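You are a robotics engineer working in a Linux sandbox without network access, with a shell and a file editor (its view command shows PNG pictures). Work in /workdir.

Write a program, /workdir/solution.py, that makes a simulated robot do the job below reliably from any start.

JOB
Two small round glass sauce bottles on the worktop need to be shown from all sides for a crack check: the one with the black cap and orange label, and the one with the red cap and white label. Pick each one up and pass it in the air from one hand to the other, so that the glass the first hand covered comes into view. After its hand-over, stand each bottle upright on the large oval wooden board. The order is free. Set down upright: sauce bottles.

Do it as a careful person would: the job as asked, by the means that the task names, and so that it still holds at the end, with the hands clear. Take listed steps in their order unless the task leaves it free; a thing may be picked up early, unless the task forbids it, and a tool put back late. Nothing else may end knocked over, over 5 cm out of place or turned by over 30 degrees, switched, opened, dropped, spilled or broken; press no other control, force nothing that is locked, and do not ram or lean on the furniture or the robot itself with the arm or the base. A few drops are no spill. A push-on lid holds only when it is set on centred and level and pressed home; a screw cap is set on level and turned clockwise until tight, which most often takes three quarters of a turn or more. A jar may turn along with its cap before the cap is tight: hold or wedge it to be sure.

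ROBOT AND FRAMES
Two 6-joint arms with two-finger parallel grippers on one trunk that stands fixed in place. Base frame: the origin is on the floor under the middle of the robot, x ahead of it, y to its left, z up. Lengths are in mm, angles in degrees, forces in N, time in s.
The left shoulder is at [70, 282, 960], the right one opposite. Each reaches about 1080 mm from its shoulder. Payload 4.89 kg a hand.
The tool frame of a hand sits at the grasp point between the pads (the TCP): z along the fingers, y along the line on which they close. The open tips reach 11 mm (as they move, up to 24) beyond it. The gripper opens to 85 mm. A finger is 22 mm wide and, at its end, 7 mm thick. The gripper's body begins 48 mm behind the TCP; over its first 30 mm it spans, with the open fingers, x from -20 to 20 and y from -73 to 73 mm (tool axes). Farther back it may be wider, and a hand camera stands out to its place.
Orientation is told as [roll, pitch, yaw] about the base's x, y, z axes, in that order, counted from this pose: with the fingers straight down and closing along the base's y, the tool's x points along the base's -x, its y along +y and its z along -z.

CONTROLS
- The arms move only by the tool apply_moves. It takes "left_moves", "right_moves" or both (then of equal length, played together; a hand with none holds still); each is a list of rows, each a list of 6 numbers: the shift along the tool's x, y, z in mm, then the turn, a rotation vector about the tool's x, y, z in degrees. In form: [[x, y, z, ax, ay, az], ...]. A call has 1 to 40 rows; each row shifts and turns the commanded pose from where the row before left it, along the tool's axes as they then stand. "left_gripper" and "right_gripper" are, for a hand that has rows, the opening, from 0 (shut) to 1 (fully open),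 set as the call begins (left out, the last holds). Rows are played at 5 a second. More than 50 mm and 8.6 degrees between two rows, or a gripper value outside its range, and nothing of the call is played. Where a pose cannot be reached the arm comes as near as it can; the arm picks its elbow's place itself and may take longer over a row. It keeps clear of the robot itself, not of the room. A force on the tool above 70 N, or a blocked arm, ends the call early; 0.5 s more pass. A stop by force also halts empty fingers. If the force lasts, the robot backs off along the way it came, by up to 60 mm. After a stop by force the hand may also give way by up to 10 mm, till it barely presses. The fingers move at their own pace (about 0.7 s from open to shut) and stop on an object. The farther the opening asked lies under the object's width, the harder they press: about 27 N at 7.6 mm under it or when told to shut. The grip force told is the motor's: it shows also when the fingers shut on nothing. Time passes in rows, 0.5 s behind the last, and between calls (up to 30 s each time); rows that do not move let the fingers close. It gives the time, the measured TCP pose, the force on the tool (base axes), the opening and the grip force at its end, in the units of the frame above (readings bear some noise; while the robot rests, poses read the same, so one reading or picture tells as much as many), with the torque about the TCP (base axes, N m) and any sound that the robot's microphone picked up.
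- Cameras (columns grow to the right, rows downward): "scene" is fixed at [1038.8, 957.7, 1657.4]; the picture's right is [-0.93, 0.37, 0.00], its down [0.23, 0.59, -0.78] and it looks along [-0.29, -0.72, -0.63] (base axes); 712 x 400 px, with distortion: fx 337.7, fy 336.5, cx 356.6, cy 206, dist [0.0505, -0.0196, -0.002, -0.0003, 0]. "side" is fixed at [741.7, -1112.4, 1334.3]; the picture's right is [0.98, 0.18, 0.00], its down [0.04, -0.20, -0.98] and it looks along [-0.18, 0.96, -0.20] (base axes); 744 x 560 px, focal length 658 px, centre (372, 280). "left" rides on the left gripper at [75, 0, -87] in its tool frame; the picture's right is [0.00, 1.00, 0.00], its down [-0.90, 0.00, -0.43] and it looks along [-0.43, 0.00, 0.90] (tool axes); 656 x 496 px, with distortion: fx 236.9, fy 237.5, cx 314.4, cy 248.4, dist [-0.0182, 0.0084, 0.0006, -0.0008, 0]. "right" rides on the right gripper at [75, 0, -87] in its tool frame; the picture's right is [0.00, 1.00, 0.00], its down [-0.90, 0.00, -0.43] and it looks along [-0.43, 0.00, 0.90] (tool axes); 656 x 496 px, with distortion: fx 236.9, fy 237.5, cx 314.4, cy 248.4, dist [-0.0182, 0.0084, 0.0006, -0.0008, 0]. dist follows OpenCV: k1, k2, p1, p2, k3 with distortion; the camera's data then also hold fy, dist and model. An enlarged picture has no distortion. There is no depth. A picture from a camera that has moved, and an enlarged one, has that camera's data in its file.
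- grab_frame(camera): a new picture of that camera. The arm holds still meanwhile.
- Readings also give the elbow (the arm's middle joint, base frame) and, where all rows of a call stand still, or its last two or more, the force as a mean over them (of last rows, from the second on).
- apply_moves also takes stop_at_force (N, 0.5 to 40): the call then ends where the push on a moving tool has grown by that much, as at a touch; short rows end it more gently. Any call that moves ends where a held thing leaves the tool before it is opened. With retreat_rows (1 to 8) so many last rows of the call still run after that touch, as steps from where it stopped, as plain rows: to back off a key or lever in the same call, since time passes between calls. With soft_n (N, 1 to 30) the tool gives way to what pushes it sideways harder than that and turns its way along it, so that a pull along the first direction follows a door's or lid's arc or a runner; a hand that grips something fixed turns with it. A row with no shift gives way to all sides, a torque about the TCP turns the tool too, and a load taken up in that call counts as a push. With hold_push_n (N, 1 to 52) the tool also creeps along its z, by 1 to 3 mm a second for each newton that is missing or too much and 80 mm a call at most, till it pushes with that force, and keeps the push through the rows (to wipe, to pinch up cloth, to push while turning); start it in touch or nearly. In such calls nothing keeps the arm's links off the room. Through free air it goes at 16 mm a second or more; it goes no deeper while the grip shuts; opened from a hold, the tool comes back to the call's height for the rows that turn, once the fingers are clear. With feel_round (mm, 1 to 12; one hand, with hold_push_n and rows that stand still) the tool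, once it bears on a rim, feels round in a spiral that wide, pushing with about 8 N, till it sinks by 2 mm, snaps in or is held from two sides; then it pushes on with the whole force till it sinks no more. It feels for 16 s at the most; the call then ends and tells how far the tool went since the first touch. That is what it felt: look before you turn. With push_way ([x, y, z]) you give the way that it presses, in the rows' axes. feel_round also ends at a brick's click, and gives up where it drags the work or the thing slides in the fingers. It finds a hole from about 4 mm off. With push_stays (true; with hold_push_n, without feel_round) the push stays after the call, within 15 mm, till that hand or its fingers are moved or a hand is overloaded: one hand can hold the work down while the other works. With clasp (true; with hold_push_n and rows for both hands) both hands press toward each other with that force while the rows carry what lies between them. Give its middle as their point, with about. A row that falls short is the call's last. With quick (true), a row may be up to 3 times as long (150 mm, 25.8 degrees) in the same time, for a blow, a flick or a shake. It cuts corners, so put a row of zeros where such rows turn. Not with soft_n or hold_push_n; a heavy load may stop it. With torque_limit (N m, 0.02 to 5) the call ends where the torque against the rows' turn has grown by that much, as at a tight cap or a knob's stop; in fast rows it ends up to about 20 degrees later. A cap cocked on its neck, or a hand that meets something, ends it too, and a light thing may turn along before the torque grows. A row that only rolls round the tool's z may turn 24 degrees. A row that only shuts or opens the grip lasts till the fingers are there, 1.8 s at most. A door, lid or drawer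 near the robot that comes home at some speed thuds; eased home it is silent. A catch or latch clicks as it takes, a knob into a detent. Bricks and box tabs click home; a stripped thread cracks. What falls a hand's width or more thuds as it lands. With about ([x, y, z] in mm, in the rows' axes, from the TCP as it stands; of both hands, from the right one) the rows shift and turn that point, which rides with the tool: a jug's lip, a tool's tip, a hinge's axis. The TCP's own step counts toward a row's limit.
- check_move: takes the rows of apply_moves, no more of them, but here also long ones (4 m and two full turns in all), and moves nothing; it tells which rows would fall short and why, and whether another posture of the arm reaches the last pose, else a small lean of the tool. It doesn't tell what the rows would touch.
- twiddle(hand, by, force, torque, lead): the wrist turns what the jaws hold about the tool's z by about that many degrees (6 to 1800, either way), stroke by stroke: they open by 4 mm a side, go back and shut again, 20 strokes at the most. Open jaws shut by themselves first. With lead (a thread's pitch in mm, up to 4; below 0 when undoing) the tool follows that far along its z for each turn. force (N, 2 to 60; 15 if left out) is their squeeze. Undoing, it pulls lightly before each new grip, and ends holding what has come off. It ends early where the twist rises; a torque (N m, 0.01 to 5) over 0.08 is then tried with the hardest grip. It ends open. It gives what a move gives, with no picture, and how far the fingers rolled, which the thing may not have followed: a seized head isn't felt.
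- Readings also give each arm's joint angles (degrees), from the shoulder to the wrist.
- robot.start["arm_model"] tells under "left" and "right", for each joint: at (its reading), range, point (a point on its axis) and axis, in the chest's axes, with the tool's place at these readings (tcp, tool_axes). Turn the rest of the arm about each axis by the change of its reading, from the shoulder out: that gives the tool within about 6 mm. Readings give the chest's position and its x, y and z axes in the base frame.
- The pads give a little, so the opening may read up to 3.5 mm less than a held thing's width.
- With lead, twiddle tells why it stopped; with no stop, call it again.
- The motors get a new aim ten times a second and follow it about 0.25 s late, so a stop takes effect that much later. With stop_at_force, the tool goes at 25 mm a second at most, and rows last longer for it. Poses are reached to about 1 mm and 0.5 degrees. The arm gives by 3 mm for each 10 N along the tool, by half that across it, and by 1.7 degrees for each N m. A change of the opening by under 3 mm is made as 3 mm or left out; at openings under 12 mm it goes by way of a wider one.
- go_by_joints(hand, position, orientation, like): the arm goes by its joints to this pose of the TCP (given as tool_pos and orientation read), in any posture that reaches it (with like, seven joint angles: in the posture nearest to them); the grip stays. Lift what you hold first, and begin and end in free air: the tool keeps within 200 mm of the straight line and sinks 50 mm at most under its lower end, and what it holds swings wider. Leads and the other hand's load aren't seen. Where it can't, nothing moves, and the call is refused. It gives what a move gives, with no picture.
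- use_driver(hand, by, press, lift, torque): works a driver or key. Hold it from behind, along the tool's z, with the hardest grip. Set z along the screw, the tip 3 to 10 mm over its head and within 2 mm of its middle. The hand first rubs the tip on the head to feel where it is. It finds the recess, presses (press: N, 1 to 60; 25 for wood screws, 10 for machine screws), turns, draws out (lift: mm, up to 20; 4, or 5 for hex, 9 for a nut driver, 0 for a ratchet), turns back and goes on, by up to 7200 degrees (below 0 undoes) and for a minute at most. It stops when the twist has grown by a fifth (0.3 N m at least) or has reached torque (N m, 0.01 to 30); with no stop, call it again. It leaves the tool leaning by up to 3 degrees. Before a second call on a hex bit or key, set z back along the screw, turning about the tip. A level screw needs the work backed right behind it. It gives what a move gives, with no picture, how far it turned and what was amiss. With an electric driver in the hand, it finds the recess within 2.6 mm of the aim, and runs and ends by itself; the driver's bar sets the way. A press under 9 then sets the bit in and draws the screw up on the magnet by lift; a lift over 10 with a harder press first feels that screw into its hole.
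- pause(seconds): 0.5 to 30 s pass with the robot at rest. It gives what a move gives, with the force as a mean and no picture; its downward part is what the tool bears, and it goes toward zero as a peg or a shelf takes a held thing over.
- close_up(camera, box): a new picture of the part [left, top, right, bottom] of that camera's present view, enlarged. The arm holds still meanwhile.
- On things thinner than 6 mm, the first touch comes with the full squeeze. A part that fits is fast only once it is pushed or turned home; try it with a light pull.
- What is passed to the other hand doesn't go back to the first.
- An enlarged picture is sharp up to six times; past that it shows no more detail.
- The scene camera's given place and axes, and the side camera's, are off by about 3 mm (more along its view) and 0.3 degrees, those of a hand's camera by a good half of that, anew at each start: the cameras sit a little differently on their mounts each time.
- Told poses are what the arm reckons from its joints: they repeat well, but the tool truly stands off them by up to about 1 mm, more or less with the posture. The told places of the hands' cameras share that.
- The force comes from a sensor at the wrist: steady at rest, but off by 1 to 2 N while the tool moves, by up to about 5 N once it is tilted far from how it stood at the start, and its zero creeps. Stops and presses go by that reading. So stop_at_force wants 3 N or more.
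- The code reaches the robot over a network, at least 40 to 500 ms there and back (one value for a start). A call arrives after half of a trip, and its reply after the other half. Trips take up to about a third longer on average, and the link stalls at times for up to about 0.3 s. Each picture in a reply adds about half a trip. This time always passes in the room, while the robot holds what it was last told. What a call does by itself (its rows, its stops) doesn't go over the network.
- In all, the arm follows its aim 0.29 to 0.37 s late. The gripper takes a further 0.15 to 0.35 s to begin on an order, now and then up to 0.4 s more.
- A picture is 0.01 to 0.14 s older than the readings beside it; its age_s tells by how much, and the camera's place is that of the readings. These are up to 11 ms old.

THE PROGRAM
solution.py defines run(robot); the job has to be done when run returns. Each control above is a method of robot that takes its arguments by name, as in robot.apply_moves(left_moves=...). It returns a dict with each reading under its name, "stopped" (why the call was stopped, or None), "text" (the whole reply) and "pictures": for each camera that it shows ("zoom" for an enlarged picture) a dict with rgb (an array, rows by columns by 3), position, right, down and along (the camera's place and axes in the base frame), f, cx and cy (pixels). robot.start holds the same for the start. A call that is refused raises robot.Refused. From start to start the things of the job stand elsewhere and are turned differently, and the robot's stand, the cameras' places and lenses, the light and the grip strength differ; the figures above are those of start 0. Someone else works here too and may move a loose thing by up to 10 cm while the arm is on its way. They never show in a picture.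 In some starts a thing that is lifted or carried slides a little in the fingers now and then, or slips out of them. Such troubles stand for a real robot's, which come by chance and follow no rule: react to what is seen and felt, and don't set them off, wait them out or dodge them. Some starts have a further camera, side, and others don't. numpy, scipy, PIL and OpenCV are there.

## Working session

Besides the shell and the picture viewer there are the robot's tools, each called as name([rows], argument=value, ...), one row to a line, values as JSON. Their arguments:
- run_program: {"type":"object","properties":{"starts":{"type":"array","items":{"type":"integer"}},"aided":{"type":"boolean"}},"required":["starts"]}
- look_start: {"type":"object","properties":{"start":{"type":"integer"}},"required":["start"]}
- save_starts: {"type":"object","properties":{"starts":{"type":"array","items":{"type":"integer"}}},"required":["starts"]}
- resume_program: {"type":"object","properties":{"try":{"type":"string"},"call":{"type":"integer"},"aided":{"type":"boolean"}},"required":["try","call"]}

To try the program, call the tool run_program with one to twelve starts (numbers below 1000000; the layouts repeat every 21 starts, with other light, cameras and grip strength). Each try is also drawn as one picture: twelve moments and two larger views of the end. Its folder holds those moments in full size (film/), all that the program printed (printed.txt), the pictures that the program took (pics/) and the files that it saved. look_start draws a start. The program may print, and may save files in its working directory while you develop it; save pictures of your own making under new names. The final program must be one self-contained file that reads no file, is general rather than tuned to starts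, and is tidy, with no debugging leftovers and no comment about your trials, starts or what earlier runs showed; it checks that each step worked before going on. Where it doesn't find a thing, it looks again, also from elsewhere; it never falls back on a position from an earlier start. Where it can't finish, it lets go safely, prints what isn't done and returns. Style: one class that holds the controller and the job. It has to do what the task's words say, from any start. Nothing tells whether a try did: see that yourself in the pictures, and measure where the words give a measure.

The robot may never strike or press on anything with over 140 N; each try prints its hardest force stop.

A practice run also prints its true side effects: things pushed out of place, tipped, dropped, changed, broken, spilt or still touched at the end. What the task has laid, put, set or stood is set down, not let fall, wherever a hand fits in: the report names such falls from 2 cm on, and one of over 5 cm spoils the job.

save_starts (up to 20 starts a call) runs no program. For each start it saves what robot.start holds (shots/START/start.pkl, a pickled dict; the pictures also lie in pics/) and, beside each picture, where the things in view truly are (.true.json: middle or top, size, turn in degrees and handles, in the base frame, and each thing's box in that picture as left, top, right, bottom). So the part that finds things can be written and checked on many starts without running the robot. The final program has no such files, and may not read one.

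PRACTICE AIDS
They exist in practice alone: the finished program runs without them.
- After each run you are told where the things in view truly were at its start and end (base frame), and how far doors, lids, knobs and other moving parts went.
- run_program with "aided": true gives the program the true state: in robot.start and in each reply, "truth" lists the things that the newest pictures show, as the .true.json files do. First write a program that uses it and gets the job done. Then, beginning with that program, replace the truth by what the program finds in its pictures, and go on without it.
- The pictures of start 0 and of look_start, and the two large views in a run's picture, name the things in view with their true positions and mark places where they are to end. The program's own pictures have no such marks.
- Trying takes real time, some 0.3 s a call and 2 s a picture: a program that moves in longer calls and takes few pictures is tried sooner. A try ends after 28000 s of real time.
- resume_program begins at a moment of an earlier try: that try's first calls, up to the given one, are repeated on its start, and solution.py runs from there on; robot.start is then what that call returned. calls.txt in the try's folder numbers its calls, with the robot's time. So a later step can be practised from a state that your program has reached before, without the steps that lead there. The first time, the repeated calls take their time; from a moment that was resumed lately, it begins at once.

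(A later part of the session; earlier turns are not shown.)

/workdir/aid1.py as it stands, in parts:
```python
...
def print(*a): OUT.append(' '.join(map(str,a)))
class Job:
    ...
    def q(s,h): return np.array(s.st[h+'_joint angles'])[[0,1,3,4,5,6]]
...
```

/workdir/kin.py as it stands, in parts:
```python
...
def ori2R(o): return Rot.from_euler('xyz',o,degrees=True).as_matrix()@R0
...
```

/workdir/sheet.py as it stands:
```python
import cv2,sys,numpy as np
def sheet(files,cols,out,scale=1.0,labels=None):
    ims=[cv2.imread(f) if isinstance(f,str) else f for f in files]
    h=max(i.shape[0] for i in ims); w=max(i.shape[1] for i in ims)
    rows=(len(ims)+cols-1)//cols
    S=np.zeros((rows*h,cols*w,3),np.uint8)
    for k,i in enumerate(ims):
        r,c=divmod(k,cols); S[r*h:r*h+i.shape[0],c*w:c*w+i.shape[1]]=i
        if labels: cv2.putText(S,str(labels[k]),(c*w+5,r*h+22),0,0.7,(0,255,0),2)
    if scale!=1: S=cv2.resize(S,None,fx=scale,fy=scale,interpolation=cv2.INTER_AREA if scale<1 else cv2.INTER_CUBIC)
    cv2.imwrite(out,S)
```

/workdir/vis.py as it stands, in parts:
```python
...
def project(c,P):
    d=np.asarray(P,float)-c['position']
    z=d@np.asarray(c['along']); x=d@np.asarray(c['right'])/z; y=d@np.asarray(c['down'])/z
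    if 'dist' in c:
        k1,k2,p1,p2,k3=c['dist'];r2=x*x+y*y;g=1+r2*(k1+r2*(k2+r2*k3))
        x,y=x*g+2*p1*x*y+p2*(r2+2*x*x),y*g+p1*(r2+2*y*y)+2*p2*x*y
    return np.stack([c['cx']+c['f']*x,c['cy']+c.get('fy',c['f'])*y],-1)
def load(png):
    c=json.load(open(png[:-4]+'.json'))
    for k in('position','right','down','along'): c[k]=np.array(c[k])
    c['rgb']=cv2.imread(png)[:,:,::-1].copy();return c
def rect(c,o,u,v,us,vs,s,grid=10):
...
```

View /workdir/my/a.png

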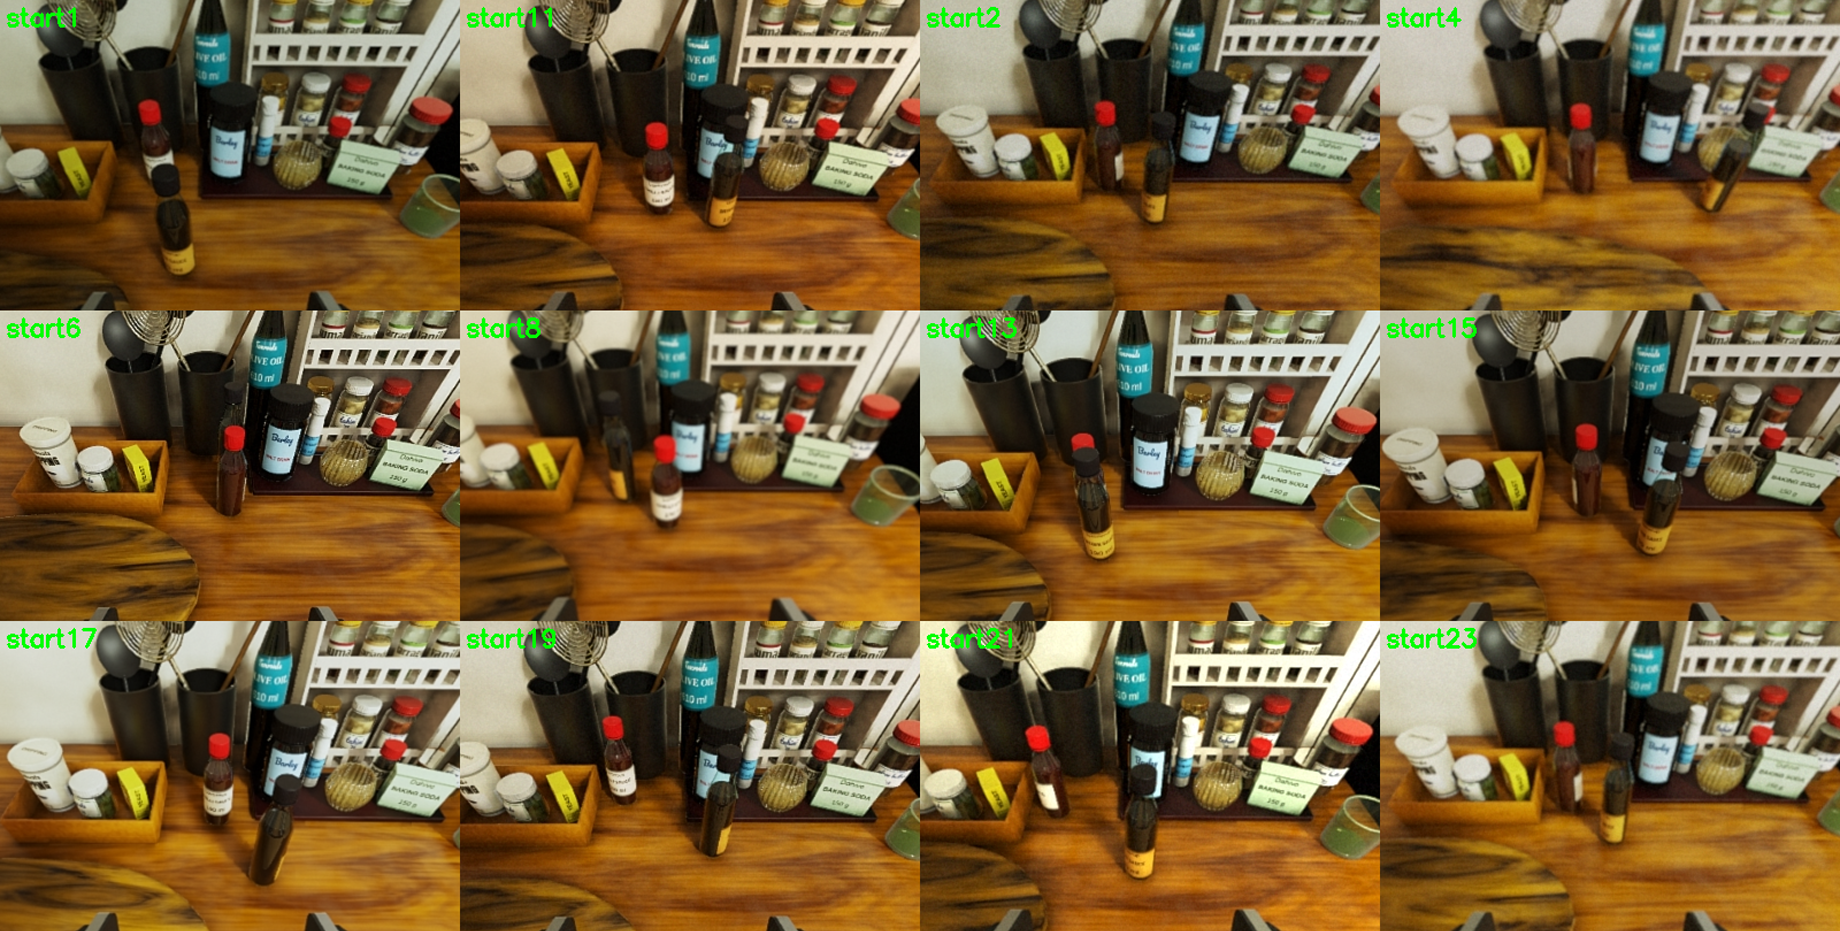

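```bash
cd /workdir; cat > det.py <<'E'
import numpy as np,cv2
from vis import project
SH={'brown':dict(r=23,body=120,neck=163,top=190),'chilli':dict(r=25,body=100,neck=133,top=160)}
CAP=15.3
def ramp(x,a,b): return np.clip((x-a)/(b-a),0,1)
class View:
    def __init__(s,pic,hand=True):
        s.c=pic; s.pos=np.array(pic['position'])
        rgb=pic['rgb'].astype('float32')
        sm=cv2.GaussianBlur(rgb,(0,0),1.0)
        g=np.log(sm+20)
        gx,gy=cv2.Scharr(g,-1,1,0)/32,cv2.Scharr(g,-1,0,1)/32
        xx,yy,xy=(gx*gx).sum(2),(gy*gy).sum(2),(gx*gy).sum(2)
        tr=xx+yy
        den=np.sqrt((tr+1e-9)*(cv2.dilate(tr,np.ones((5,5)))+0.04**2))
        s.edge=np.dstack([(xx-yy)/den,2*xy/den])
        R,G,B=(sm+4).transpose(2,0,1)
        woodish=(G/R>.35)&(G/R<.75)&(B/G<.6)&(R>40)
        s.level=np.median(R[woodish]) if woodish.mean()>.02 else 120
        v=R/s.level
        red=ramp(G/R,.42,.28)*ramp(v,.5,.8)
        black=ramp(np.maximum(R,G)/s.level,.75,.5)*ramp(B/R,.4,.6)*ramp(G/R,.55,.7)
        dark=ramp(np.maximum(R,G)/s.level,.75,.45)
        wood=ramp(v,.3,.55)*ramp(B/G,.7,.55)*ramp(G/R,.3,.38)*ramp(G/R,.85,.75)
        sauce=ramp(G/R,.62,.45)*ramp(v,1.0,.7)*ramp(B/G,.45,.65)
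        s.col=np.dstack([red,black,dark,wood,sauce]).astype('float32')
        s.cache={}
    def field(s,sig):
        if sig not in s.cache:
            s.cache[sig]=cv2.GaussianBlur(s.edge,(0,0),sig) if sig else s.edge
        return s.cache[sig]
def look(im,uv):
    x=np.rint(uv[...,0]).astype(int);y=np.rint(uv[...,1]).astype(int)
    ok=(x>=0)&(y>=0)&(x<im.shape[1])&(y<im.shape[0])
    return im[np.where(ok,y,0),np.where(ok,x,0)]*ok[...,None]
def feats(v,name,foot,axis,sig):
    b=SH[name];r=b['r']
    axis=np.broadcast_to(axis,foot.shape)
    d=v.pos-foot;hc=(d*axis).sum(1,keepdims=True);u=d-hc*axis;dist=np.linalg.norm(u,axis=1,keepdims=True);u=u/dist;w=np.cross(axis,u)
    def P(h,rad,a):
        h,rad,a=[np.broadcast_to(x,np.broadcast_shapes((len(foot),1),np.shape(h),np.shape(rad),np.shape(a)))[...,None] for x in(h,rad,a)]
        return project(v.c,foot[:,None]+h*axis[:,None]+rad*(np.cos(a)*u[:,None]+np.sin(a)*w[:,None]))
    F=v.field(sig)
    def edge(uv):
        t=np.diff(uv,axis=1);m=(uv[:,1:]+uv[:,:-1])/2
        z=look(F,m);n=(t*t).sum(2)+1e-9
        return (-(z[...,0]*(t[...,0]**2-t[...,1]**2)+z[...,1]*2*t[...,0]*t[...,1])/n).mean(1)
    def side(h0,r0,h1,r1,n):
        h=np.linspace(h0,h1,n+1);rad=np.linspace(r0,r1,n+1)
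        a=np.arccos(np.clip((rad-(r1-r0)/(h1-h0)*(h-hc))/dist,-1,1))
        return edge(P(h,rad,a)),edge(P(h,rad,-a))
    arc=np.linspace(-1.1,1.1,7)
    o={}
    o['low']=sum(side(4,r,b['body']/2,r,6))/2
    o['up']=sum(side(b['body']/2,r,b['body'],r,6))/2
    o['sh']=sum(side(b['body']+5,r-1,b['neck']-4,13,4))/2
    o['capside']=sum(side(b['top']-23,CAP,b['top']-3,CAP,4))/2
    o['captop']=edge(P(b['top']-1,CAP-.5,arc+np.pi*(hc>b['top'])))
    o['capbot']=edge(P(b['top']-25.5,CAP-.5,arc+np.pi*(hc<b['top']-25)))
    o['bot']=edge(P(1,r-1,arc+np.pi*(hc<0)))
    def col(h,rad,a):
        h,a=np.meshgrid(h,a);return look(v.col,P(h.ravel(),rad,a.ravel())).mean(1)
    k=0 if name=='chilli' else 1
    o['cap']=col(b['top']-np.array([3,12,21]),CAP,[-.7,0,.7])[:,k]
    o['capout']=col(b['top']-np.array([3,12,21]),CAP+7,[-1.5,1.5])[:,k]
    c=col(np.linspace(84,b['body'],3),r,[-.7,0,.7]);o['dark']=c[:,2];o['sauce']=c[:,4];o['upwood']=c[:,3]
    c=col([4],r,[-.7,-.35,0,.35,.7]);o['footdark']=c[:,2]
    c=col([0,20,40],r+10,[-1.5,1.5]);o['outwood']=c[:,3]
    return o
E
cat > t1.py <<'E'
import pickle,glob,time,sys
from det import *
np.set_printoptions(precision=2,suppress=True,linewidth=200)
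W=dict(low=1.5,up=1.5,sh=1,capside=1,captop=1,capbot=.5,bot=1,cap=1,capout=-.3,dark=.5,sauce=0,upwood=-.5,footdark=.2,outwood=.3)
X,Y=np.meshgrid(np.arange(760,1130,4.),np.arange(-520,80,4.));G=np.c_[X.ravel(),Y.ravel(),np.full(X.size,900.)]
up=np.array([0,0,1.]);data=[]
for d in sorted(glob.glob('runs/00[456]_*')):
    L=pickle.load(open(d+'/log.pkl','rb'))
    V=[View(e['pic']) for e in L if e['tag'] in('lookAz','lookBz','lookCz')]
    out=d[9:]
    for n in SH:
        T=np.array([t for t in L[0]['truth'] if t['name'].startswith(n+' sauce')][0]['centre'])
        t0=time.time();fs=[feats(v,n,G,up,2.0) for v in V]
        Fm=np.array([sum(f[k] for f in fs) for k in W]).T/3
        S=Fm@np.array(list(W.values()));e=np.linalg.norm(G[:,:2]-T[:2],axis=1)
        i=np.argmax(np.where(e<7,S,-9));j=np.argmax(np.where(e>25,S,-9))
        out+=f' | {n} true {S[i]:.2f} err {(G[i]-T)[:2]} false {S[j]:.2f} {G[j,:2]}'
        neg=np.argsort(-np.where(e>15,S,-9))[:1500]
        data.append((n,Fm[i],Fm[neg],Fm[np.random.choice(np.flatnonzero(e>15),1500)]))
    print(out,f'{time.time()-t0:.1f}')
pickle.dump(data,open('my/feat.pkl','wb'))
print(list(W))
for n in SH:
    print(n,np.mean([x[1] for x in data if x[0]==n],0));print(' sd',np.std([x[1] for x in data if x[0]==n],0));print(' neg',np.mean([x[2][:20].mean(0) for x in data if x[0]==n],0))
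E
python3 t1.py
```

```text
start0 | brown true 4.07 err [-1.  4.] false 2.67 [1128.  -40.] | chilli true 4.13 err [-2.  4.] false 2.20 [1128.  -40.] 0.7
start1 | brown true 4.48 err [0. 1.] false 2.59 [1104.    0.] | chilli true 4.33 err [0. 1.] false 2.11 [ 832. -120.] 0.7
start10 | brown true 4.08 err [1. 0.] false 2.78 [1096.  -48.] | chilli true 4.13 err [ 1. -1.] false 2.11 [1128.  -88.] 0.8
start11 | brown true 3.83 err [0. 0.] false 2.64 [ 960. -148.] | chilli true 4.50 err [-1. -1.] false 2.08 [ 928. -252.] 0.7
start12 | brown true 4.08 err [1. 1.] false 2.90 [1128.  -44.] | chilli true 3.97 err [ 2. -1.] false 2.61 [988. -40.] 0.7
start2 | brown true 4.14 err [0. 3.] false 2.71 [1020. -124.] | chilli true 4.23 err [-2.  4.] false 2.29 [ 944. -204.] 0.6
start3 | brown true 4.10 err [2. 0.] false 2.31 [1104.    0.] | chilli true 3.80 err [0. 2.] false 2.14 [ 944. -104.] 0.7
start4 | brown true 4.03 err [-2. -1.] false 2.91 [1016. -156.] | chilli true 4.51 err [-2. -1.] false 2.09 [ 968. -392.] 0.6
start5 | brown true 4.14 err [-3.  2.] false 2.83 [ 972. -200.] | chilli true 4.42 err [ 0. -2.] false 2.37 [ 900. -372.] 0.6
start6 | brown true 3.20 err [-3.  1.] false 2.90 [ 992. -200.] | chilli true 4.24 err [-3.  1.] false 2.06 [1056. -200.] 0.7
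start7 | brown true 3.92 err [2. 2.] false 2.49 [1092.  -92.] | chilli true 3.93 err [-1.  2.] false 2.15 [ 940. -220.] 0.7
start8 | brown true 3.49 err [6. 1.] false 2.56 [1128.    0.] | chilli true 4.07 err [ 3. -1.] false 2.23 [1028.  -76.] 0.6
start9 | brown true 3.95 err [1. 0.] false 2.67 [1080.  -56.] | chilli true 4.06 err [1. 0.] false 2.03 [ 908. -176.] 0.7
start13 | brown true 3.84 err [2. 2.] false 2.68 [1100.   -4.] | chilli true 3.63 err [3. 1.] false 2.09 [ 884. -112.] 0.6
start14 | brown true 3.83 err [ 2. -2.] false 2.53 [1100.  -40.] | chilli true 3.71 err [ 2. -1.] false 2.15 [ 872. -196.] 0.6
start15 | brown true 3.75 err [ 0. -1.] false 2.81 [ 984. -160.] | chilli true 4.30 err [0. 2.] false 2.19 [ 892. -268.] 0.6
start16 | brown true 3.93 err [-2. -1.] false 2.58 [1128. -140.] | chilli true 4.34 err [-1.  0.] false 2.23 [ 984. -172.] 0.7
start17 | brown true 4.10 err [0. 1.] false 2.61 [1128. -136.] | chilli true 4.19 err [-1. -2.] false 2.22 [ 856. -252.] 0.7
start18 | brown true 3.96 err [-1. -1.] false 2.54 [ 932. -236.] | chilli true 4.03 err [1. 3.] false 2.34 [ 964. -168.] 0.6
start19 | brown true 3.91 err [-3. -1.] false 2.93 [1048.  -72.] | chilli true 4.39 err [-6.  3.] false 2.24 [ 916. -240.] 0.7
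start20 | brown true 3.45 err [2. 1.] false 2.54 [1108.  -44.] | chilli true 4.39 err [-1.  0.] false 2.01 [1084. -172.] 0.7
start21 | brown true 3.64 err [3. 4.] false 2.70 [1108.    4.] | chilli true 3.52 err [2. 4.] false 2.29 [ 868. -180.] 0.7
start22 | brown true 4.12 err [0. 1.] false 2.48 [1104.    0.] | chilli true 4.31 err [-4.  1.] false 1.95 [ 832. -120.] 0.7
start23 | brown true 3.85 err [0. 3.] false 2.64 [1020. -128.] | chilli true 4.17 err [-2.  0.] false 2.17 [ 940. -208.] 0.6
start24 | brown true 4.01 err [2. 0.] false 2.41 [1076.    0.] | chilli true 3.44 err [0. 2.] false 2.14 [ 944. -104.] 0.7
['low', 'up', 'sh', 'capside', 'captop', 'capbot', 'bot', 'cap', 'capout', 'dark', 'sauce', 'upwood', 'footdark', 'outwood']
brown [0.37 0.37 0.33 0.33 0.22 0.07 0.37 0.8  0.28 0.97 0.   0.2  0.77 0.93]
 sd [0.05 0.04 0.05 0.05 0.1  0.12 0.1  0.14 0.23 0.05 0.01 0.06 0.14 0.11]
 neg [ 0.18  0.28  0.31  0.29 -0.01 -0.17  0.07  0.71  0.63  0.83  0.03  0.06  0.57  0.51]
chilli [0.37 0.35 0.29 0.46 0.3  0.27 0.33 0.92 0.   0.75 0.1  0.38 0.82 0.83]
 sd [0.04 0.05 0.06 0.06 0.09 0.11 0.12 0.07 0.   0.08 0.06 0.1  0.12 0.15]
 neg [ 0.22  0.21  0.15  0.22 -0.01 -0.1   0.2   0.17  0.06  0.85  0.03  0.22  0.66  0.66]
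```

```bash
cd /workdir; python3 - <<'E'
import pickle,glob
from sheet import *
from det import *
from vis import rect
ims=[]
for d in sorted(glob.glob('runs/00[56]_*'))[::3]:
    L=pickle.load(open(d+'/log.pkl','rb'))
    T=[t for t in L[0]['truth'] if t['name'].startswith('olive wood')][0]
    e=[e for e in L if e['tag']=='board'][0]
    im=rect(e['pic'],(*T['centre'][:2],926),np.array([0,-1.,0]),np.array([1.,0,0]),(-450,450),(-250,250),.5,0)
    f=cv2.GaussianBlur(im.astype('float32'),(0,0),1.5)+3
    ch=np.clip((np.log(f[...,1]/f[...,2])+1)*255,0,255).astype('uint8')
    cv2.ellipse(im,(225,125),(165,76),-T['yaw'],0,360,(0,255,0),1)
    ims.append(np.vstack([im,cv2.cvtColor(ch,cv2.COLOR_GRAY2BGR)]))
sheet(ims,4,'my/a.png',1)
E
```

```text
(no output)
```

View /workdir/my/a.png

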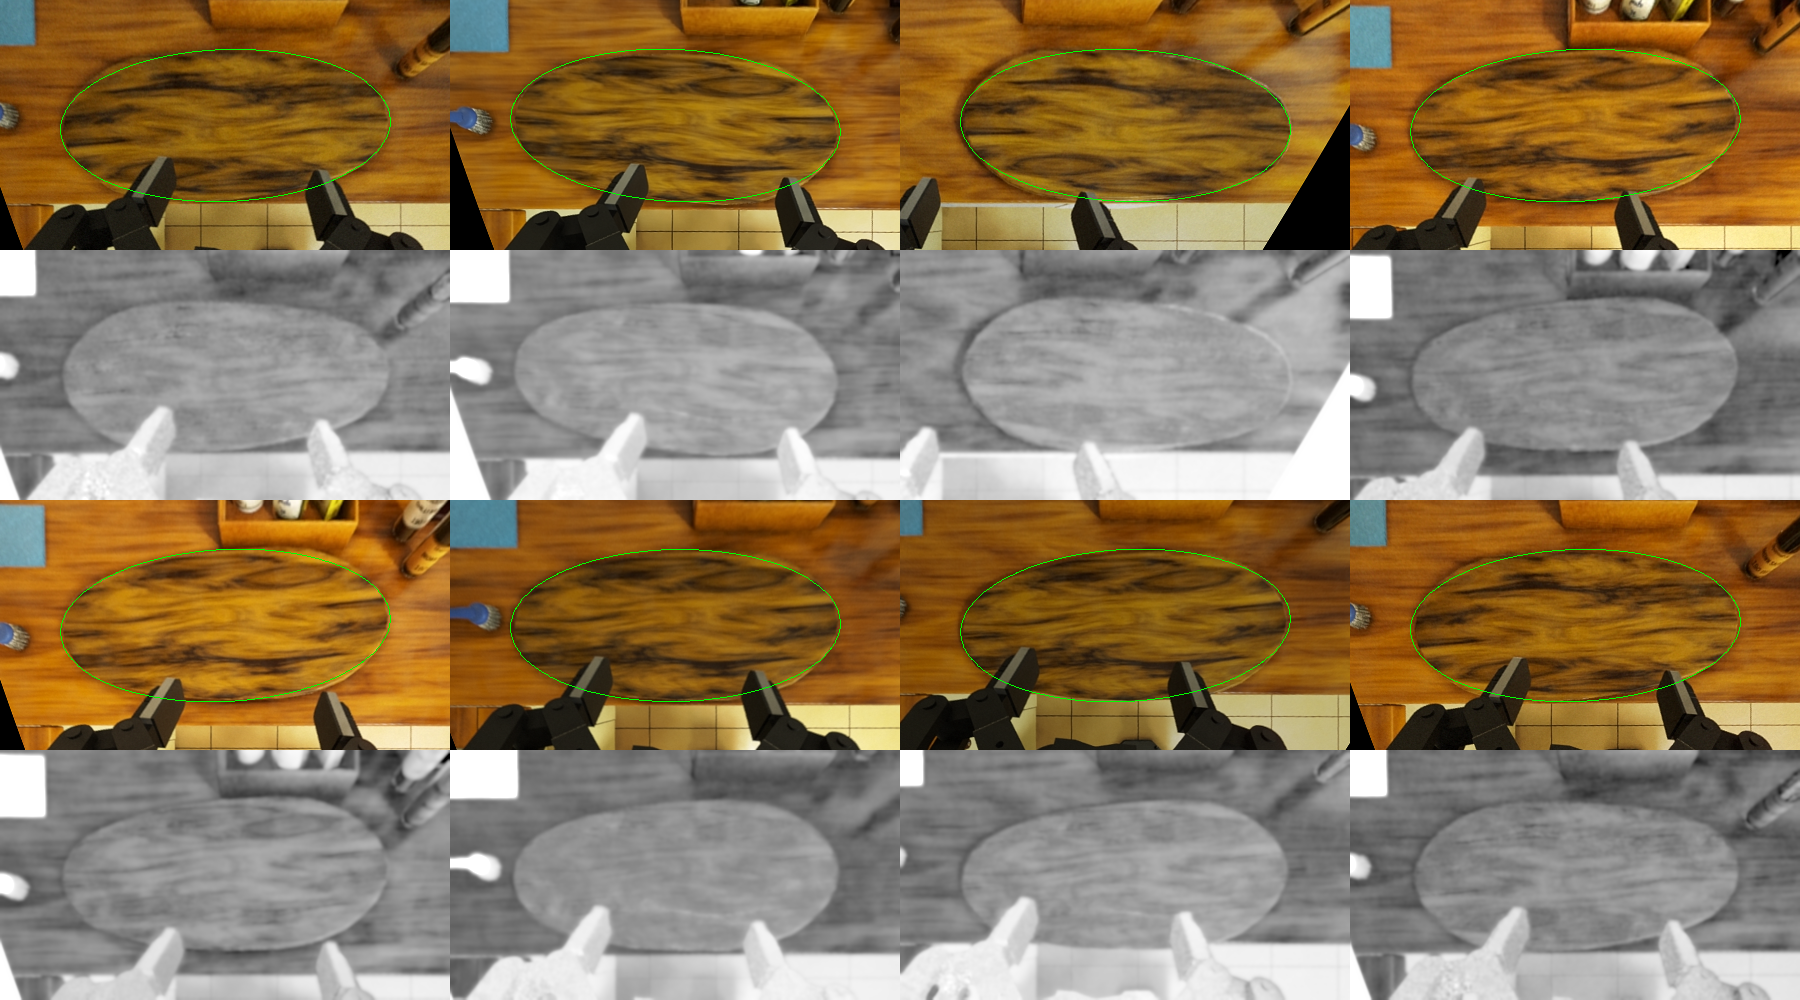

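```bash
cd /workdir; mkdir -p src; cat > src/a_head.py <<'E'
"""Pass two sauce bottles from hand to hand and stand them on the oval board.

The right hand takes a bottle by its upper body, the left hand takes it over by
its lower body and sets it down. Things are found by fitting their outline and
colours to the pictures. Lengths are in mm, angles in degrees.
"""
from types import SimpleNamespace

import cv2
import numpy as np
from scipy.spatial.transform import Rotation

UP = np.array([0.0, 0.0, 1.0])
FLAT = np.array([1.0, 1.0, 0.0])
HANDS = ("right", "left")

WORKTOP = 900.0
BOARD_TOP = 926.0
BOARD_HALF = np.array([330.0, 151.0])
CAP_RADIUS, CAP_HEIGHT = 15.3, 25.5

# body and top are heights over the foot, as are the places where each hand grips.
BOTTLES = (
    dict(name="brown sauce bottle", cap="black", radius=23.0, body=120.0, top=190.0,
         grips=dict(right=90.0, left=42.0)),
    dict(name="chilli sauce bottle", cap="red", radius=25.0, body=100.0, top=160.0,
         grips=dict(right=78.0, left=33.0)),
)

E
cat > src/b_vision.py <<'E'

# ------------------------------------------------------------------ pictures

def unit(vectors):
    return vectors / np.linalg.norm(vectors, axis=-1, keepdims=True)


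def ramp(values, zero, one):
    return np.clip((values - zero) / (one - zero), 0, 1)


def project(picture, points):
    """Pixel places of points in the base frame; those behind the camera fall far outside."""
    rays = points - picture["position"]
    depth = np.maximum(rays @ picture["along"], 1.0)
    x, y = rays @ picture["right"] / depth, rays @ picture["down"] / depth
    if "dist" in picture:
        k1, k2, p1, p2, k3 = picture["dist"]
        r2 = np.minimum(x * x + y * y, 4.0)
        gain = 1 + r2 * (k1 + r2 * (k2 + r2 * k3))
        x, y = (x * gain + 2 * p1 * x * y + p2 * (r2 + 2 * x * x),
                y * gain + 2 * p2 * x * y + p1 * (r2 + 2 * y * y))
    return np.stack([picture["cx"] + picture["f"] * x,
                     picture["cy"] + picture.get("fy", picture["f"]) * y], axis=-1)


def sample(layer, pixels):
    """Values of a layer at pixel places. Layers are zero along their border."""
    columns = np.clip(pixels[..., 0] + 0.5, 0, layer.shape[1] - 1).astype(int)
    rows = np.clip(pixels[..., 1] + 0.5, 0, layer.shape[0] - 1).astype(int)
    return layer[rows, columns]


def make_view(picture, hidden=()):
    """Edge and colour layers of a picture, blank in the hulls of the hidden point sets."""
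    rgb = cv2.GaussianBlur(picture["rgb"].astype(np.float32), (0, 0), 1.0)
    seen = np.zeros(rgb.shape[:2], np.float32)
    seen[2:-2, 2:-2] = 1
    for points in hidden:
        cv2.fillConvexPoly(seen, cv2.convexHull(project(picture, points).astype(np.int32)), 0)

    # Each edge is kept as a vector at twice its angle, so that its polarity drops out.
    level = np.log(rgb + 20)
    dx, dy = cv2.Scharr(level, -1, 1, 0) / 32, cv2.Scharr(level, -1, 0, 1) / 32
    xx, yy, xy = (dx * dx).sum(2), (dy * dy).sum(2), (dx * dy).sum(2)
    scale = np.sqrt((xx + yy + 1e-9) * (cv2.dilate(xx + yy, np.ones((5, 5))) + 0.04 ** 2))
    edges = np.dstack([(xx - yy) / scale, 2 * xy / scale]) * seen[..., None]

    # Brightness is taken relative to the wood, which evens out the exposure.
    red, green, blue = (rgb + 4).transpose(2, 0, 1)
    hue = green / red
    woody = ramp(hue, 0.3, 0.38) * ramp(hue, 0.85, 0.75) * ramp(blue / green, 0.7, 0.55)
    light = np.maximum(red, green) / (np.median(red[woody > 0.9]) if woody.mean() > 0.03 else 120)
    layers = dict(red=ramp(hue, 0.42, 0.28) * ramp(light, 0.5, 0.8),
                  black=ramp(light, 0.9, 0.6) * ramp(blue / red, 0.4, 0.6) * ramp(hue, 0.55, 0.7),
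                  dark=ramp(light, 0.75, 0.45),
                  wood=woody * ramp(light, 0.3, 0.55),
                  woody=woody, hue=np.log(hue))
    return SimpleNamespace(picture=picture, seen=seen, edges=edges, blurred={},
                           **{name: layer * seen for name, layer in layers.items()})


def bottle_cues(view, bottle, feet, axes, blur):
    """For each pose of a bottle, the cues for it in a view: (mean value, share seen)."""
    camera = view.picture["position"]
    eye = ((camera - feet) * axes).sum(1, keepdims=True)
    front = camera - feet - eye * axes
    distance = np.linalg.norm(front, axis=1, keepdims=True)
    front = front / distance
    side = np.cross(axes, front)
    sigma = max(1, round(blur * view.picture["f"] / np.median(distance)))
    if sigma not in view.blurred:
        view.blurred[sigma] = (cv2.GaussianBlur(view.edges, (0, 0), sigma)
                               * view.seen[..., None] * np.sqrt(sigma))

    def surface(height, radius, angle):
        height, radius, angle = (np.atleast_2d(v)[..., None] for v in (height, radius, angle))
        return project(view.picture, feet[:, None] + height * axes[:, None] + radius
                       * (np.cos(angle) * front[:, None] + np.sin(angle) * side[:, None]))

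    def edge(*lines):
        steps = np.concatenate([np.diff(line, axis=1) for line in lines], axis=1)
        middles = np.concatenate([(line[:, 1:] + line[:, :-1]) / 2 for line in lines], axis=1)
        (dx, dy), found = np.moveaxis(steps, 2, 0), sample(view.blurred[sigma], middles)
        agreement = ((dy * dy - dx * dx) * found[..., 0] - 2 * dx * dy * found[..., 1])
        return (agreement / (dx * dx + dy * dy + 1e-9)).mean(1), sample(view.seen, middles).mean(1)

    def flanks(low, low_radius, high, high_radius):
        heights, radii = np.linspace(low, high, 7), np.linspace(low_radius, high_radius, 7)
        slope = (high_radius - low_radius) / (high - low)
        angles = np.arccos(np.clip((radii - slope * (heights - eye)) / distance, -1, 1))
        return edge(surface(heights, radii, angles), surface(heights, radii, -angles))

    def rim(height, radius, far):
        return edge(surface(height, radius, np.linspace(-1.1, 1.1, 8) + np.pi * far))

    def patch(layer, heights, radius, angles):
        heights, angles = (grid.ravel() for grid in np.meshgrid(heights, angles))
        pixels = surface(heights, radius, angles)
        return sample(layer, pixels).mean(1), sample(view.seen, pixels).mean(1)

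    radius, body, top = bottle.radius, bottle.body, bottle.top
    neck, cap_colour = top - CAP_HEIGHT, getattr(view, bottle.cap)
    cap_heights, face, beside = top - np.array([4, 12, 21]), [-0.7, 0, 0.7], [-1.5, 1.5]
    return dict(
        lower_body=flanks(4, radius, body / 2, radius),
        upper_body=flanks(body / 2, radius, body, radius),
        shoulder=flanks(body + 5, radius - 1, neck - 5, 13),
        cap_sides=flanks(neck + 2, CAP_RADIUS, top - 3, CAP_RADIUS),
        cap_top=rim(top - 1, CAP_RADIUS - 0.5, eye > top),
        cap_bottom=rim(neck, CAP_RADIUS - 0.5, eye < neck),
        foot=rim(1, radius - 1, eye < 0),
        cap_colour=patch(cap_colour, cap_heights, CAP_RADIUS, face),
        beside_cap=patch(cap_colour, cap_heights, CAP_RADIUS + 7, beside),
        red_body=patch(view.red, [body + 15, body + 25], 18, face),
        sauce=patch(view.dark, np.linspace(84, body, 3), radius, face),
        dark_foot=patch(view.dark, [4], radius, np.linspace(-0.7, 0.7, 5)),
        wood_around=patch(view.wood, [0, 20, 40], radius + 10, beside))


# For each cue: its weight, and the value at which it speaks neither for nor against.
CUES = dict(lower_body=(1.5, 0.3), upper_body=(1.5, 0.3), shoulder=(1.0, 0.3),
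            cap_sides=(1.0, 0.3), cap_top=(1.0, 0.15), cap_bottom=(0.5, 0.05), foot=(1.0, 0.25),
            cap_colour=(1.0, 0.5), beside_cap=(-0.3, 0.4), red_body=(-0.5, 0.3), sauce=(0.5, 0.7),
            dark_foot=(0.2, 0.6), wood_around=(0.3, 0.6))


def bottle_score(views, bottle, feet, axes, blur):
    """Evidence for each pose, as a mean over the views: above zero where the bottle is."""
    total = 0
    for view in views:
        for name, (value, seen) in bottle_cues(view, bottle, feet, axes, blur).items():
            weight, neutral = CUES[name]
            total = total + weight * (value - neutral * seen)
    return total / len(views)


def maximise(score, spread, blurs, count):
    """Cross-entropy search round zero for the offsets that score(offsets, blur) likes best."""
    random = np.random.default_rng(0)
    spread = np.asarray(spread, float)
    trials = random.uniform(-1, 1, (4 * count, len(spread))) * spread
    for blur in blurs:
        scores = score(trials, blur)
        best = trials[np.argsort(-scores)[:count // 20]]
        jitter = random.normal(size=(count, len(spread))) * (0.6 * best.std(0) + 0.01 * spread)
        trials = np.vstack([best, np.clip(np.repeat(best, 20, 0) + jitter, -spread, spread)])
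    return best[0], scores.max()


def fit_bottle(views, bottle, foot, axis, shift, lean=(0, 0, 0), pivot=0.0, blur=0.7):
    """Best (foot, axis, score) near a pose: within shift, and leaning about the pivot's height."""
    def poses(offsets):
        axes = unit(axis + offsets[..., 3:])
        return foot + offsets[..., :3] + pivot * (axis - axes), axes

    blurs = np.maximum([3, 3, 2, 2, 1.3, 1.3, 0, 0, 0], blur)
    best, score = maximise(lambda offsets, b: bottle_score(views, bottle, *poses(offsets), b),
                           [*shift, *lean], blurs, 600 if any(lean) else 200)
    return *poses(best), score


def board_score(views, poses, margin):
    """Evidence for each (x, y, turn): inside its rim the board is yellower than the worktop."""
    angles = np.linspace(0, 2 * np.pi, 60, endpoint=False)
    turn = np.exp(1j * np.radians(poses[:, 2:]))

    def ring(grow):
        local = (BOARD_HALF[1] + grow) * np.cos(angles) + 1j * (BOARD_HALF[0] + grow) * np.sin(angles)
        places = poses[:, :1] + 1j * poses[:, 1:2] + turn * local
        return np.stack([places.real, places.imag, np.full(places.shape, BOARD_TOP)], axis=-1)

    total, inside, outside = 0, ring(-margin), ring(margin)
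    for view in views:
        inner, outer = project(view.picture, inside), project(view.picture, outside)
        step = np.clip((sample(view.hue, inner) - sample(view.hue, outer)) / 0.15, -1, 1)
        total = total + (step * sample(view.woody, inner) * sample(view.woody, outer)).mean(1)
    return total / len(views)

E
cat > t2.py <<'E'
import pickle,glob,time,sys
exec(open('src/a_head.py').read()+open('src/b_vision.py').read())
from kin import ori2R
np.set_printoptions(precision=1,suppress=True,linewidth=200)
B=[SimpleNamespace(**b) for b in BOTTLES]
def box(x,y,z): return np.array([[a,b,c] for a in x for b in y for c in z],float)
def hidden(e):
    if e['cam'] not in HANDS: return []
    h=e['cam'];p=np.array(e['st'][h+'_tool_pos']);R=ori2R(e['st'][h+'_orientation']);w=e['st'][h+'_grip_width']/2
    parts=[box([-12,12],[-40,40],[-80,-46])]
    for s in(1,-1): parts+=[box([-12,12],[s*(w-1),s*(w+9)],[-28,25-w/3.3]),np.vstack([box([-18,18],[s*(w-4),s*(w+32)],[-36,-28]),box([-18,18],[s*5,s*70],[-75])])]
    return [p+q@R.T for q in parts]
def T(e,b): 
    t=[t for t in e['truth'] if t['name']==b.name][0];return np.array(t['centre'])-UP*b.top/2,t['tilt']
if __name__=='__main__':
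  rows={}
  for d in sorted(glob.glob('runs/00[456]_*')):
    L=pickle.load(open(d+'/log.pkl','rb'))
    for i,e in enumerate(L):
        if e['tag'] not in('pre','near','in','held','lpre','rback','placed','lifted'): continue
        h=e['cam'];p=np.array(e['st'][h+'_tool_pos']);R=ori2R(e['st'][h+'_orientation'])
        reach={'pre':170,'near':70,'lpre':130,'rback':130,'placed':110}.get(e['tag'],0)
        b=min(B,key=lambda b:np.linalg.norm((T(e,b)[0]-p-R[:,2]*reach)[:2]));f,tilt=T(e,b)
        if tilt>2: continue
        v=make_view(e['pic'],hidden(e));t0=time.time()
        if e['tag'] in('pre','near','in','placed'): r=fit_bottle([v],b,f+[4,-3,0],UP,(15,15,0))
        else: r=fit_bottle([v],b,f+[1,-1,6],UP,(8,8,25),(.2,.2,0),pivot=b.grips['left' if e['tag']=='rback' else 'right'])
        piv=0 if e['tag'] in('pre','near','in','placed') else 60
        err=r[0]+piv*r[1]-f-piv*UP;fw=unit(R[:,2]*FLAT);er=[err@fw,err@np.cross(UP,fw),err[2],np.degrees(r[1]@fw),np.degrees(r[1]@np.cross(UP,fw))]
        t1=time.time()-t0
        fs=max(fit_bottle([v],b,f+o,UP,(12,12,0))[2] for o in(fw*50,np.cross(UP,fw)*35,-np.cross(UP,fw)*35))
        rows.setdefault((e['tag'],b.cap),[]).append([*er,r[2],fs,t1])
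  np.set_printoptions(precision=2)
  for k,r in sorted(rows.items()):
    r=np.array(r);print(k,len(r),'mean',r[:,:5].mean(0),'maxabs',np.abs(r[:,:5]).max(0),'score min/med',np.percentile(r[:,5],[0,50]),'false max/med',np.percentile(r[:,6],[100,50]),'t%.2f'%r[:,7].mean())
E
time python3 t2.py
```

```text
('held', 'black') 25 mean [ 6.47  1.08  2.29 -0.79 -0.22] maxabs [10.19  3.73  7.18  3.36  1.42] score min/med [2.2  2.65] false max/med [ 0.67 -0.05] t0.17
('held', 'red') 23 mean [ 2.21  0.7   1.07  1.21 -0.02] maxabs [10.89  5.41  5.36  9.28  3.91] score min/med [1.57 2.98] false max/med [ 0.42 -0.24] t0.17
('in', 'black') 25 mean [15.19  0.16  0.    0.    0.  ] maxabs [20.17  5.39  0.    0.    0.  ] score min/med [0.33 1.37] false max/med [1.04 0.6 ] t0.09
('in', 'red') 25 mean [ 6.03 -0.2   0.    0.    0.  ] maxabs [12.28  3.68  0.    0.    0.  ] score min/med [0.94 2.62] false max/med [ 0.6  -0.02] t0.09
('lifted', 'black') 12 mean [ 7.33  0.86  2.32 -0.78  0.24] maxabs [10.86  2.09  7.13  2.9   1.37] score min/med [1.61 2.86] false max/med [0.54 0.33] t0.17
('lifted', 'red') 12 mean [1.64 0.01 0.29 2.38 0.29] maxabs [10.74  4.31  5.4   7.78  3.22] score min/med [1.58 2.88] false max/med [ 0.33 -0.33] t0.17
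('lpre', 'black') 25 mean [ 7.72  0.2  -0.67  3.48  0.03] maxabs [9.94 2.6  5.56 7.82 1.79] score min/med [1.36 1.78] false max/med [0.91 0.49] t0.14
('lpre', 'red') 23 mean [ 7.19  0.15 -2.26  3.26 -0.03] maxabs [10.15  2.61  6.11  6.27  1.27] score min/med [1.61 2.37] false max/med [ 0.87 -0.53] t0.15
('near', 'black') 25 mean [5.79 0.52 0.   0.   0.  ] maxabs [20.79  3.13  0.    0.    0.  ] score min/med [0.97 1.63] false max/med [1.45 0.66] t0.07
('near', 'red') 25 mean [5.75 0.33 0.   0.   0.  ] maxabs [21.31  4.03  0.    0.    0.  ] score min/med [0.77 2.31] false max/med [1.44 0.64] t0.08
('placed', 'black') 26 mean [7.91 0.29 0.   0.   0.  ] maxabs [19.99  9.07  0.    0.    0.  ] score min/med [0.73 1.85] false max/med [1.23 0.72] t0.07
('placed', 'red') 23 mean [ 2.17 -0.31  0.    0.    0.  ] maxabs [6.27 2.48 0.   0.   0.  ] score min/med [1.64 2.28] false max/med [ 1.22 -0.84] t0.07
('pre', 'black') 25 mean [6.95 0.88 0.   0.   0.  ] maxabs [14.53  4.    0.    0.    0.  ] score min/med [1.52 2.14] false max/med [1.91 1.18] t0.07
('pre', 'red') 25 mean [2.45 0.66 0.   0.   0.  ] maxabs [13.27  3.6   0.    0.    0.  ] score min/med [2.16 2.7 ] false max/med [2.   0.47] t0.06
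('rback', 'black') 25 mean [ 6.76  1.8   1.77  5.08 -0.38] maxabs [9.98 4.83 7.54 7.27 1.3 ] score min/med [2.49 2.88] false max/med [1.95 0.83] t0.14
('rback', 'red') 23 mean [ 6.73  1.56  0.88  4.52 -0.4 ] maxabs [9.84 4.15 5.35 9.27 2.02] score min/med [2.13 2.43] false max/med [1.66 0.96] t0.14
real	1m54.130s
user	1m52.971s
sys	0m1.164s
```

```bash
cd /workdir; cat > t3.py <<'E'
from t2 import *
from sheet import sheet
from vis import rect
ims=[];lab=[]
for d,tag,k in[('005_start1','near',0),('005_start8','near',1),('005_start8','near',0),('005_start4','in',0),('005_start4','in',1),('006_start13','rback',0),('006_start13','rback',1),('005_start6','pre',1),('005_start6','lpre',0)]:
    L=pickle.load(open(f'runs/{d}/log.pkl','rb'));e=[e for e in L if e['tag']==tag][k]
    h=e['cam'];p=np.array(e['st'][h+'_tool_pos']);R=ori2R(e['st'][h+'_orientation'])
    reach={'pre':170,'near':70,'lpre':130,'rback':130,'placed':110}.get(e['tag'],0)
    b=min(B,key=lambda b:np.linalg.norm((T(e,b)[0]-p-R[:,2]*reach)[:2]));f,tilt=T(e,b)
    v=make_view(e['pic'],hidden(e))
    dd=unit((f-e['pic']['position'])*FLAT);u=np.cross(dd,UP)
    pic=dict(e['pic']);pic['rgb']=(255*(pic['rgb']/255.)**.6*(0.6+0.4*v.seen[...,None])).astype('uint8')
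    im=rect(pic,f,u,UP,(-35,35),(-30,205),3,0)
    for hh,r in[(0,b.radius),(b.body,b.radius),(b.top-25.5,15.3),(b.top,15.3)]:
        a=np.linspace(0,6.28,40);P=f+hh*UP+r*(np.cos(a)[:,None]*u+np.sin(a)[:,None]*dd);C=e['pic']['position']
        Q=C+(P-C)*(((f-C)@dd)/((P-C)@dd))[:,None]
        for x,y in zip(((Q-f)@u+35)*3,(205-(Q-f)[:,2])*3): cv2.circle(im,(int(x),int(y)),1,(0,255,0),-1)
    ims.append(im);lab.append(tag)
sheet(ims,9,'my/a.png',1,lab)
E
python3 t3.py
```

```text
(no output)
```

View /workdir/my/a.png

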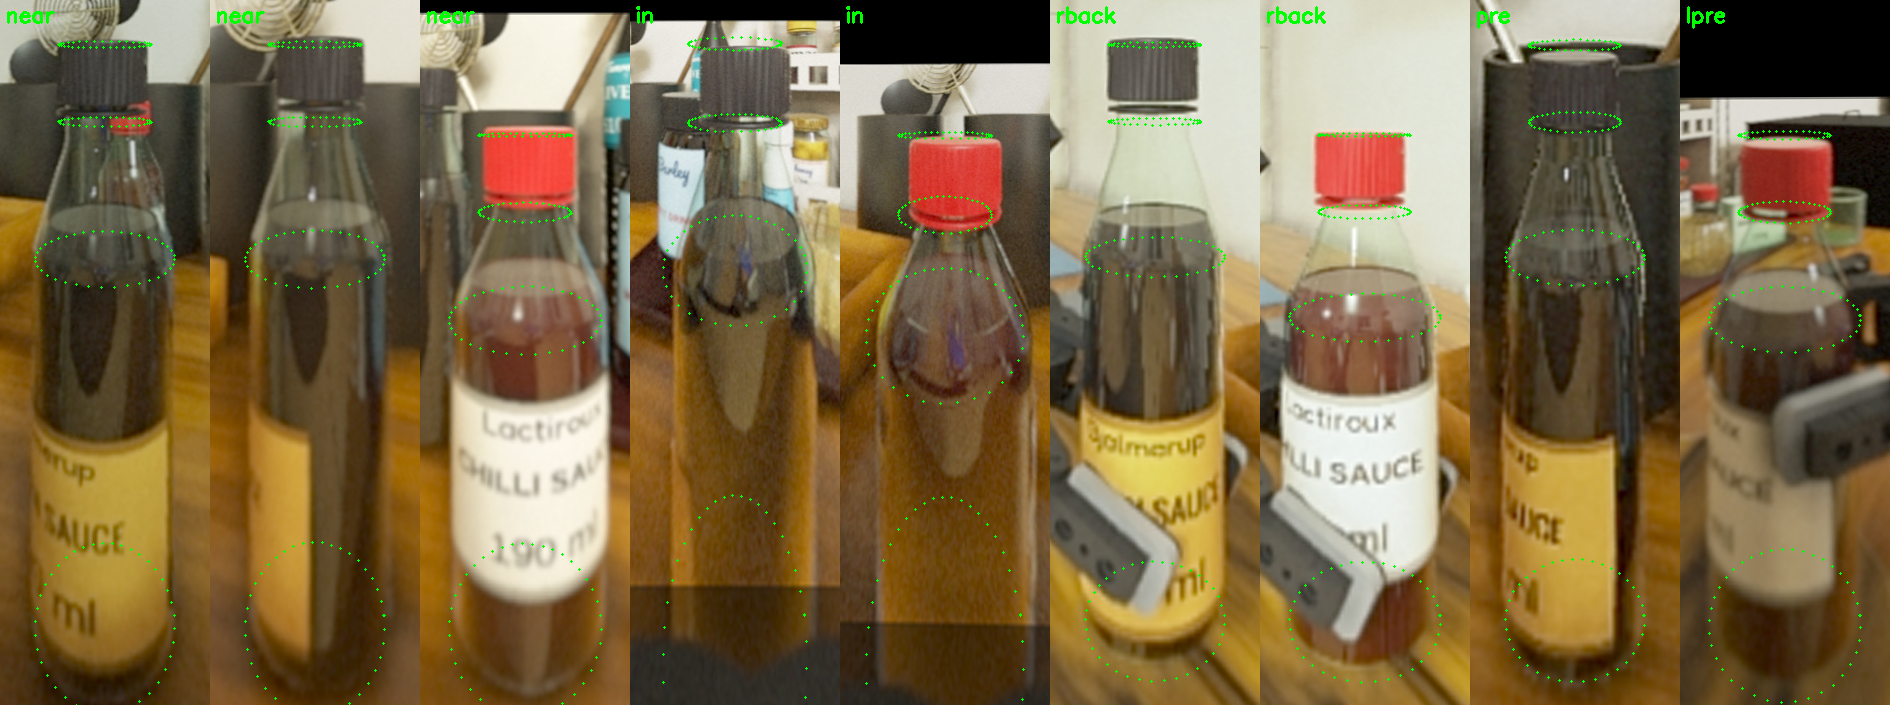

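```bash
cd /workdir; cat > t4.py <<'E'
from t2 import *
import t2
src=open('src/b_vision.py').read()
res={}
offs=np.arange(-4,3.1,.5)
mod=src.replace("def flanks(low, low_radius, high, high_radius):","def flanks(low, low_radius, high, high_radius):\n        low_radius+=DR;high_radius+=DR").replace("def rim(height, radius, far):","def rim(height, radius, far):\n        height=height+DR")
ns=dict(vars(t2));exec(mod,ns)
for d in sorted(glob.glob('runs/00[456]_*')):
    L=pickle.load(open(d+'/log.pkl','rb'))
    for i,e in enumerate(L):
        if e['tag'] not in('pre','near','rback','lpre','placed'): continue
        h=e['cam'];p=np.array(e['st'][h+'_tool_pos']);R=ori2R(e['st'][h+'_orientation'])
        reach={'pre':170,'near':70,'lpre':130,'rback':130,'placed':110}.get(e['tag'],0)
        b=min(B,key=lambda b:np.linalg.norm((T(e,b)[0]-p-R[:,2]*reach)[:2]));f,tilt=T(e,b)
        if tilt>0: continue
        v=make_view(e['pic'],hidden(e));u=np.cross(UP,unit((f-e['pic']['position'])*FLAT))
        a,z=np.meshgrid(np.arange(-6,6,.25),np.arange(-6,6,.5));F=f+a.reshape(-1,1)*u+z.reshape(-1,1)*UP;A=np.tile(UP,(len(F),1))
        F=F[[np.argmax(bottle_score([v],b,F,A,1.3))]]
        res.setdefault((b.cap,'z'),[]).append(F[0,2]-f[2])
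        rr={}
        for o in offs:
            ns['DR']=o
            for k,(val,seen) in list(ns['bottle_cues'](v,b,F,A[:1],0).items())[:7]: rr.setdefault(k,[]).append(val[0])
        for k in rr: res.setdefault((b.cap,k),[]).append(rr[k])
np.set_printoptions(precision=2,linewidth=200,floatmode='fixed');print(' '*24,offs)
for k in sorted(res): print('%-24s'%' '.join(k),np.mean(res[k],0), np.std(res[k]) if k[1]=='z' else '')
E
python3 t4.py
```

```text
                         [-4.00 -3.50 -3.00 -2.50 -2.00 -1.50 -1.00 -0.50  0.00  0.50  1.00  1.50  2.00  2.50  3.00]
black cap_bottom         [-0.24 -0.24 -0.23 -0.21 -0.17 -0.11 -0.02  0.06  0.13  0.18  0.21  0.22  0.20  0.20  0.18] 
black cap_sides          [0.10 0.10 0.12 0.17 0.23 0.31 0.38 0.41 0.38 0.30 0.23 0.18 0.15 0.14 0.14] 
black cap_top            [-0.05 -0.03 -0.01  0.03  0.08  0.16  0.26  0.34  0.36  0.29  0.18  0.10  0.05  0.02  0.01] 
black foot               [0.31 0.32 0.33 0.33 0.34 0.35 0.35 0.36 0.37 0.37 0.37 0.37 0.37 0.36 0.36] 
black lower_body         [0.31 0.33 0.36 0.39 0.42 0.45 0.47 0.48 0.47 0.43 0.37 0.30 0.22 0.16 0.10] 
black shoulder           [0.22 0.26 0.29 0.31 0.34 0.36 0.37 0.36 0.33 0.27 0.21 0.16 0.12 0.09 0.08] 
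black upper_body         [ 0.39  0.42  0.44  0.45  0.44  0.43  0.41  0.38  0.36  0.29  0.23  0.16  0.09  0.03 -0.02] 
black z                  1.1833333333333333 2.443472028805641
red cap_bottom           [-0.14 -0.12 -0.09 -0.05  0.00  0.07  0.16  0.27  0.38  0.46  0.49  0.48  0.45  0.41  0.35] 
red cap_sides            [0.09 0.12 0.17 0.24 0.34 0.44 0.54 0.59 0.61 0.57 0.50 0.41 0.34 0.29 0.27] 
red cap_top              [ 0.23  0.26  0.28  0.31  0.36  0.45  0.54  0.60  0.59  0.48  0.35  0.23  0.12  0.03 -0.03] 
red foot                 [0.34 0.33 0.34 0.33 0.33 0.35 0.34 0.35 0.36 0.36 0.36 0.36 0.35 0.34 0.33] 
red lower_body           [0.27 0.30 0.32 0.34 0.36 0.39 0.41 0.43 0.45 0.44 0.41 0.35 0.28 0.21 0.14] 
red shoulder             [0.21 0.24 0.27 0.29 0.31 0.32 0.34 0.36 0.38 0.34 0.28 0.21 0.14 0.08 0.04] 
red upper_body           [0.25 0.28 0.30 0.32 0.33 0.35 0.37 0.39 0.41 0.40 0.37 0.31 0.24 0.16 0.08] 
red z                    1.2431192660550459 1.9799623280855607
```

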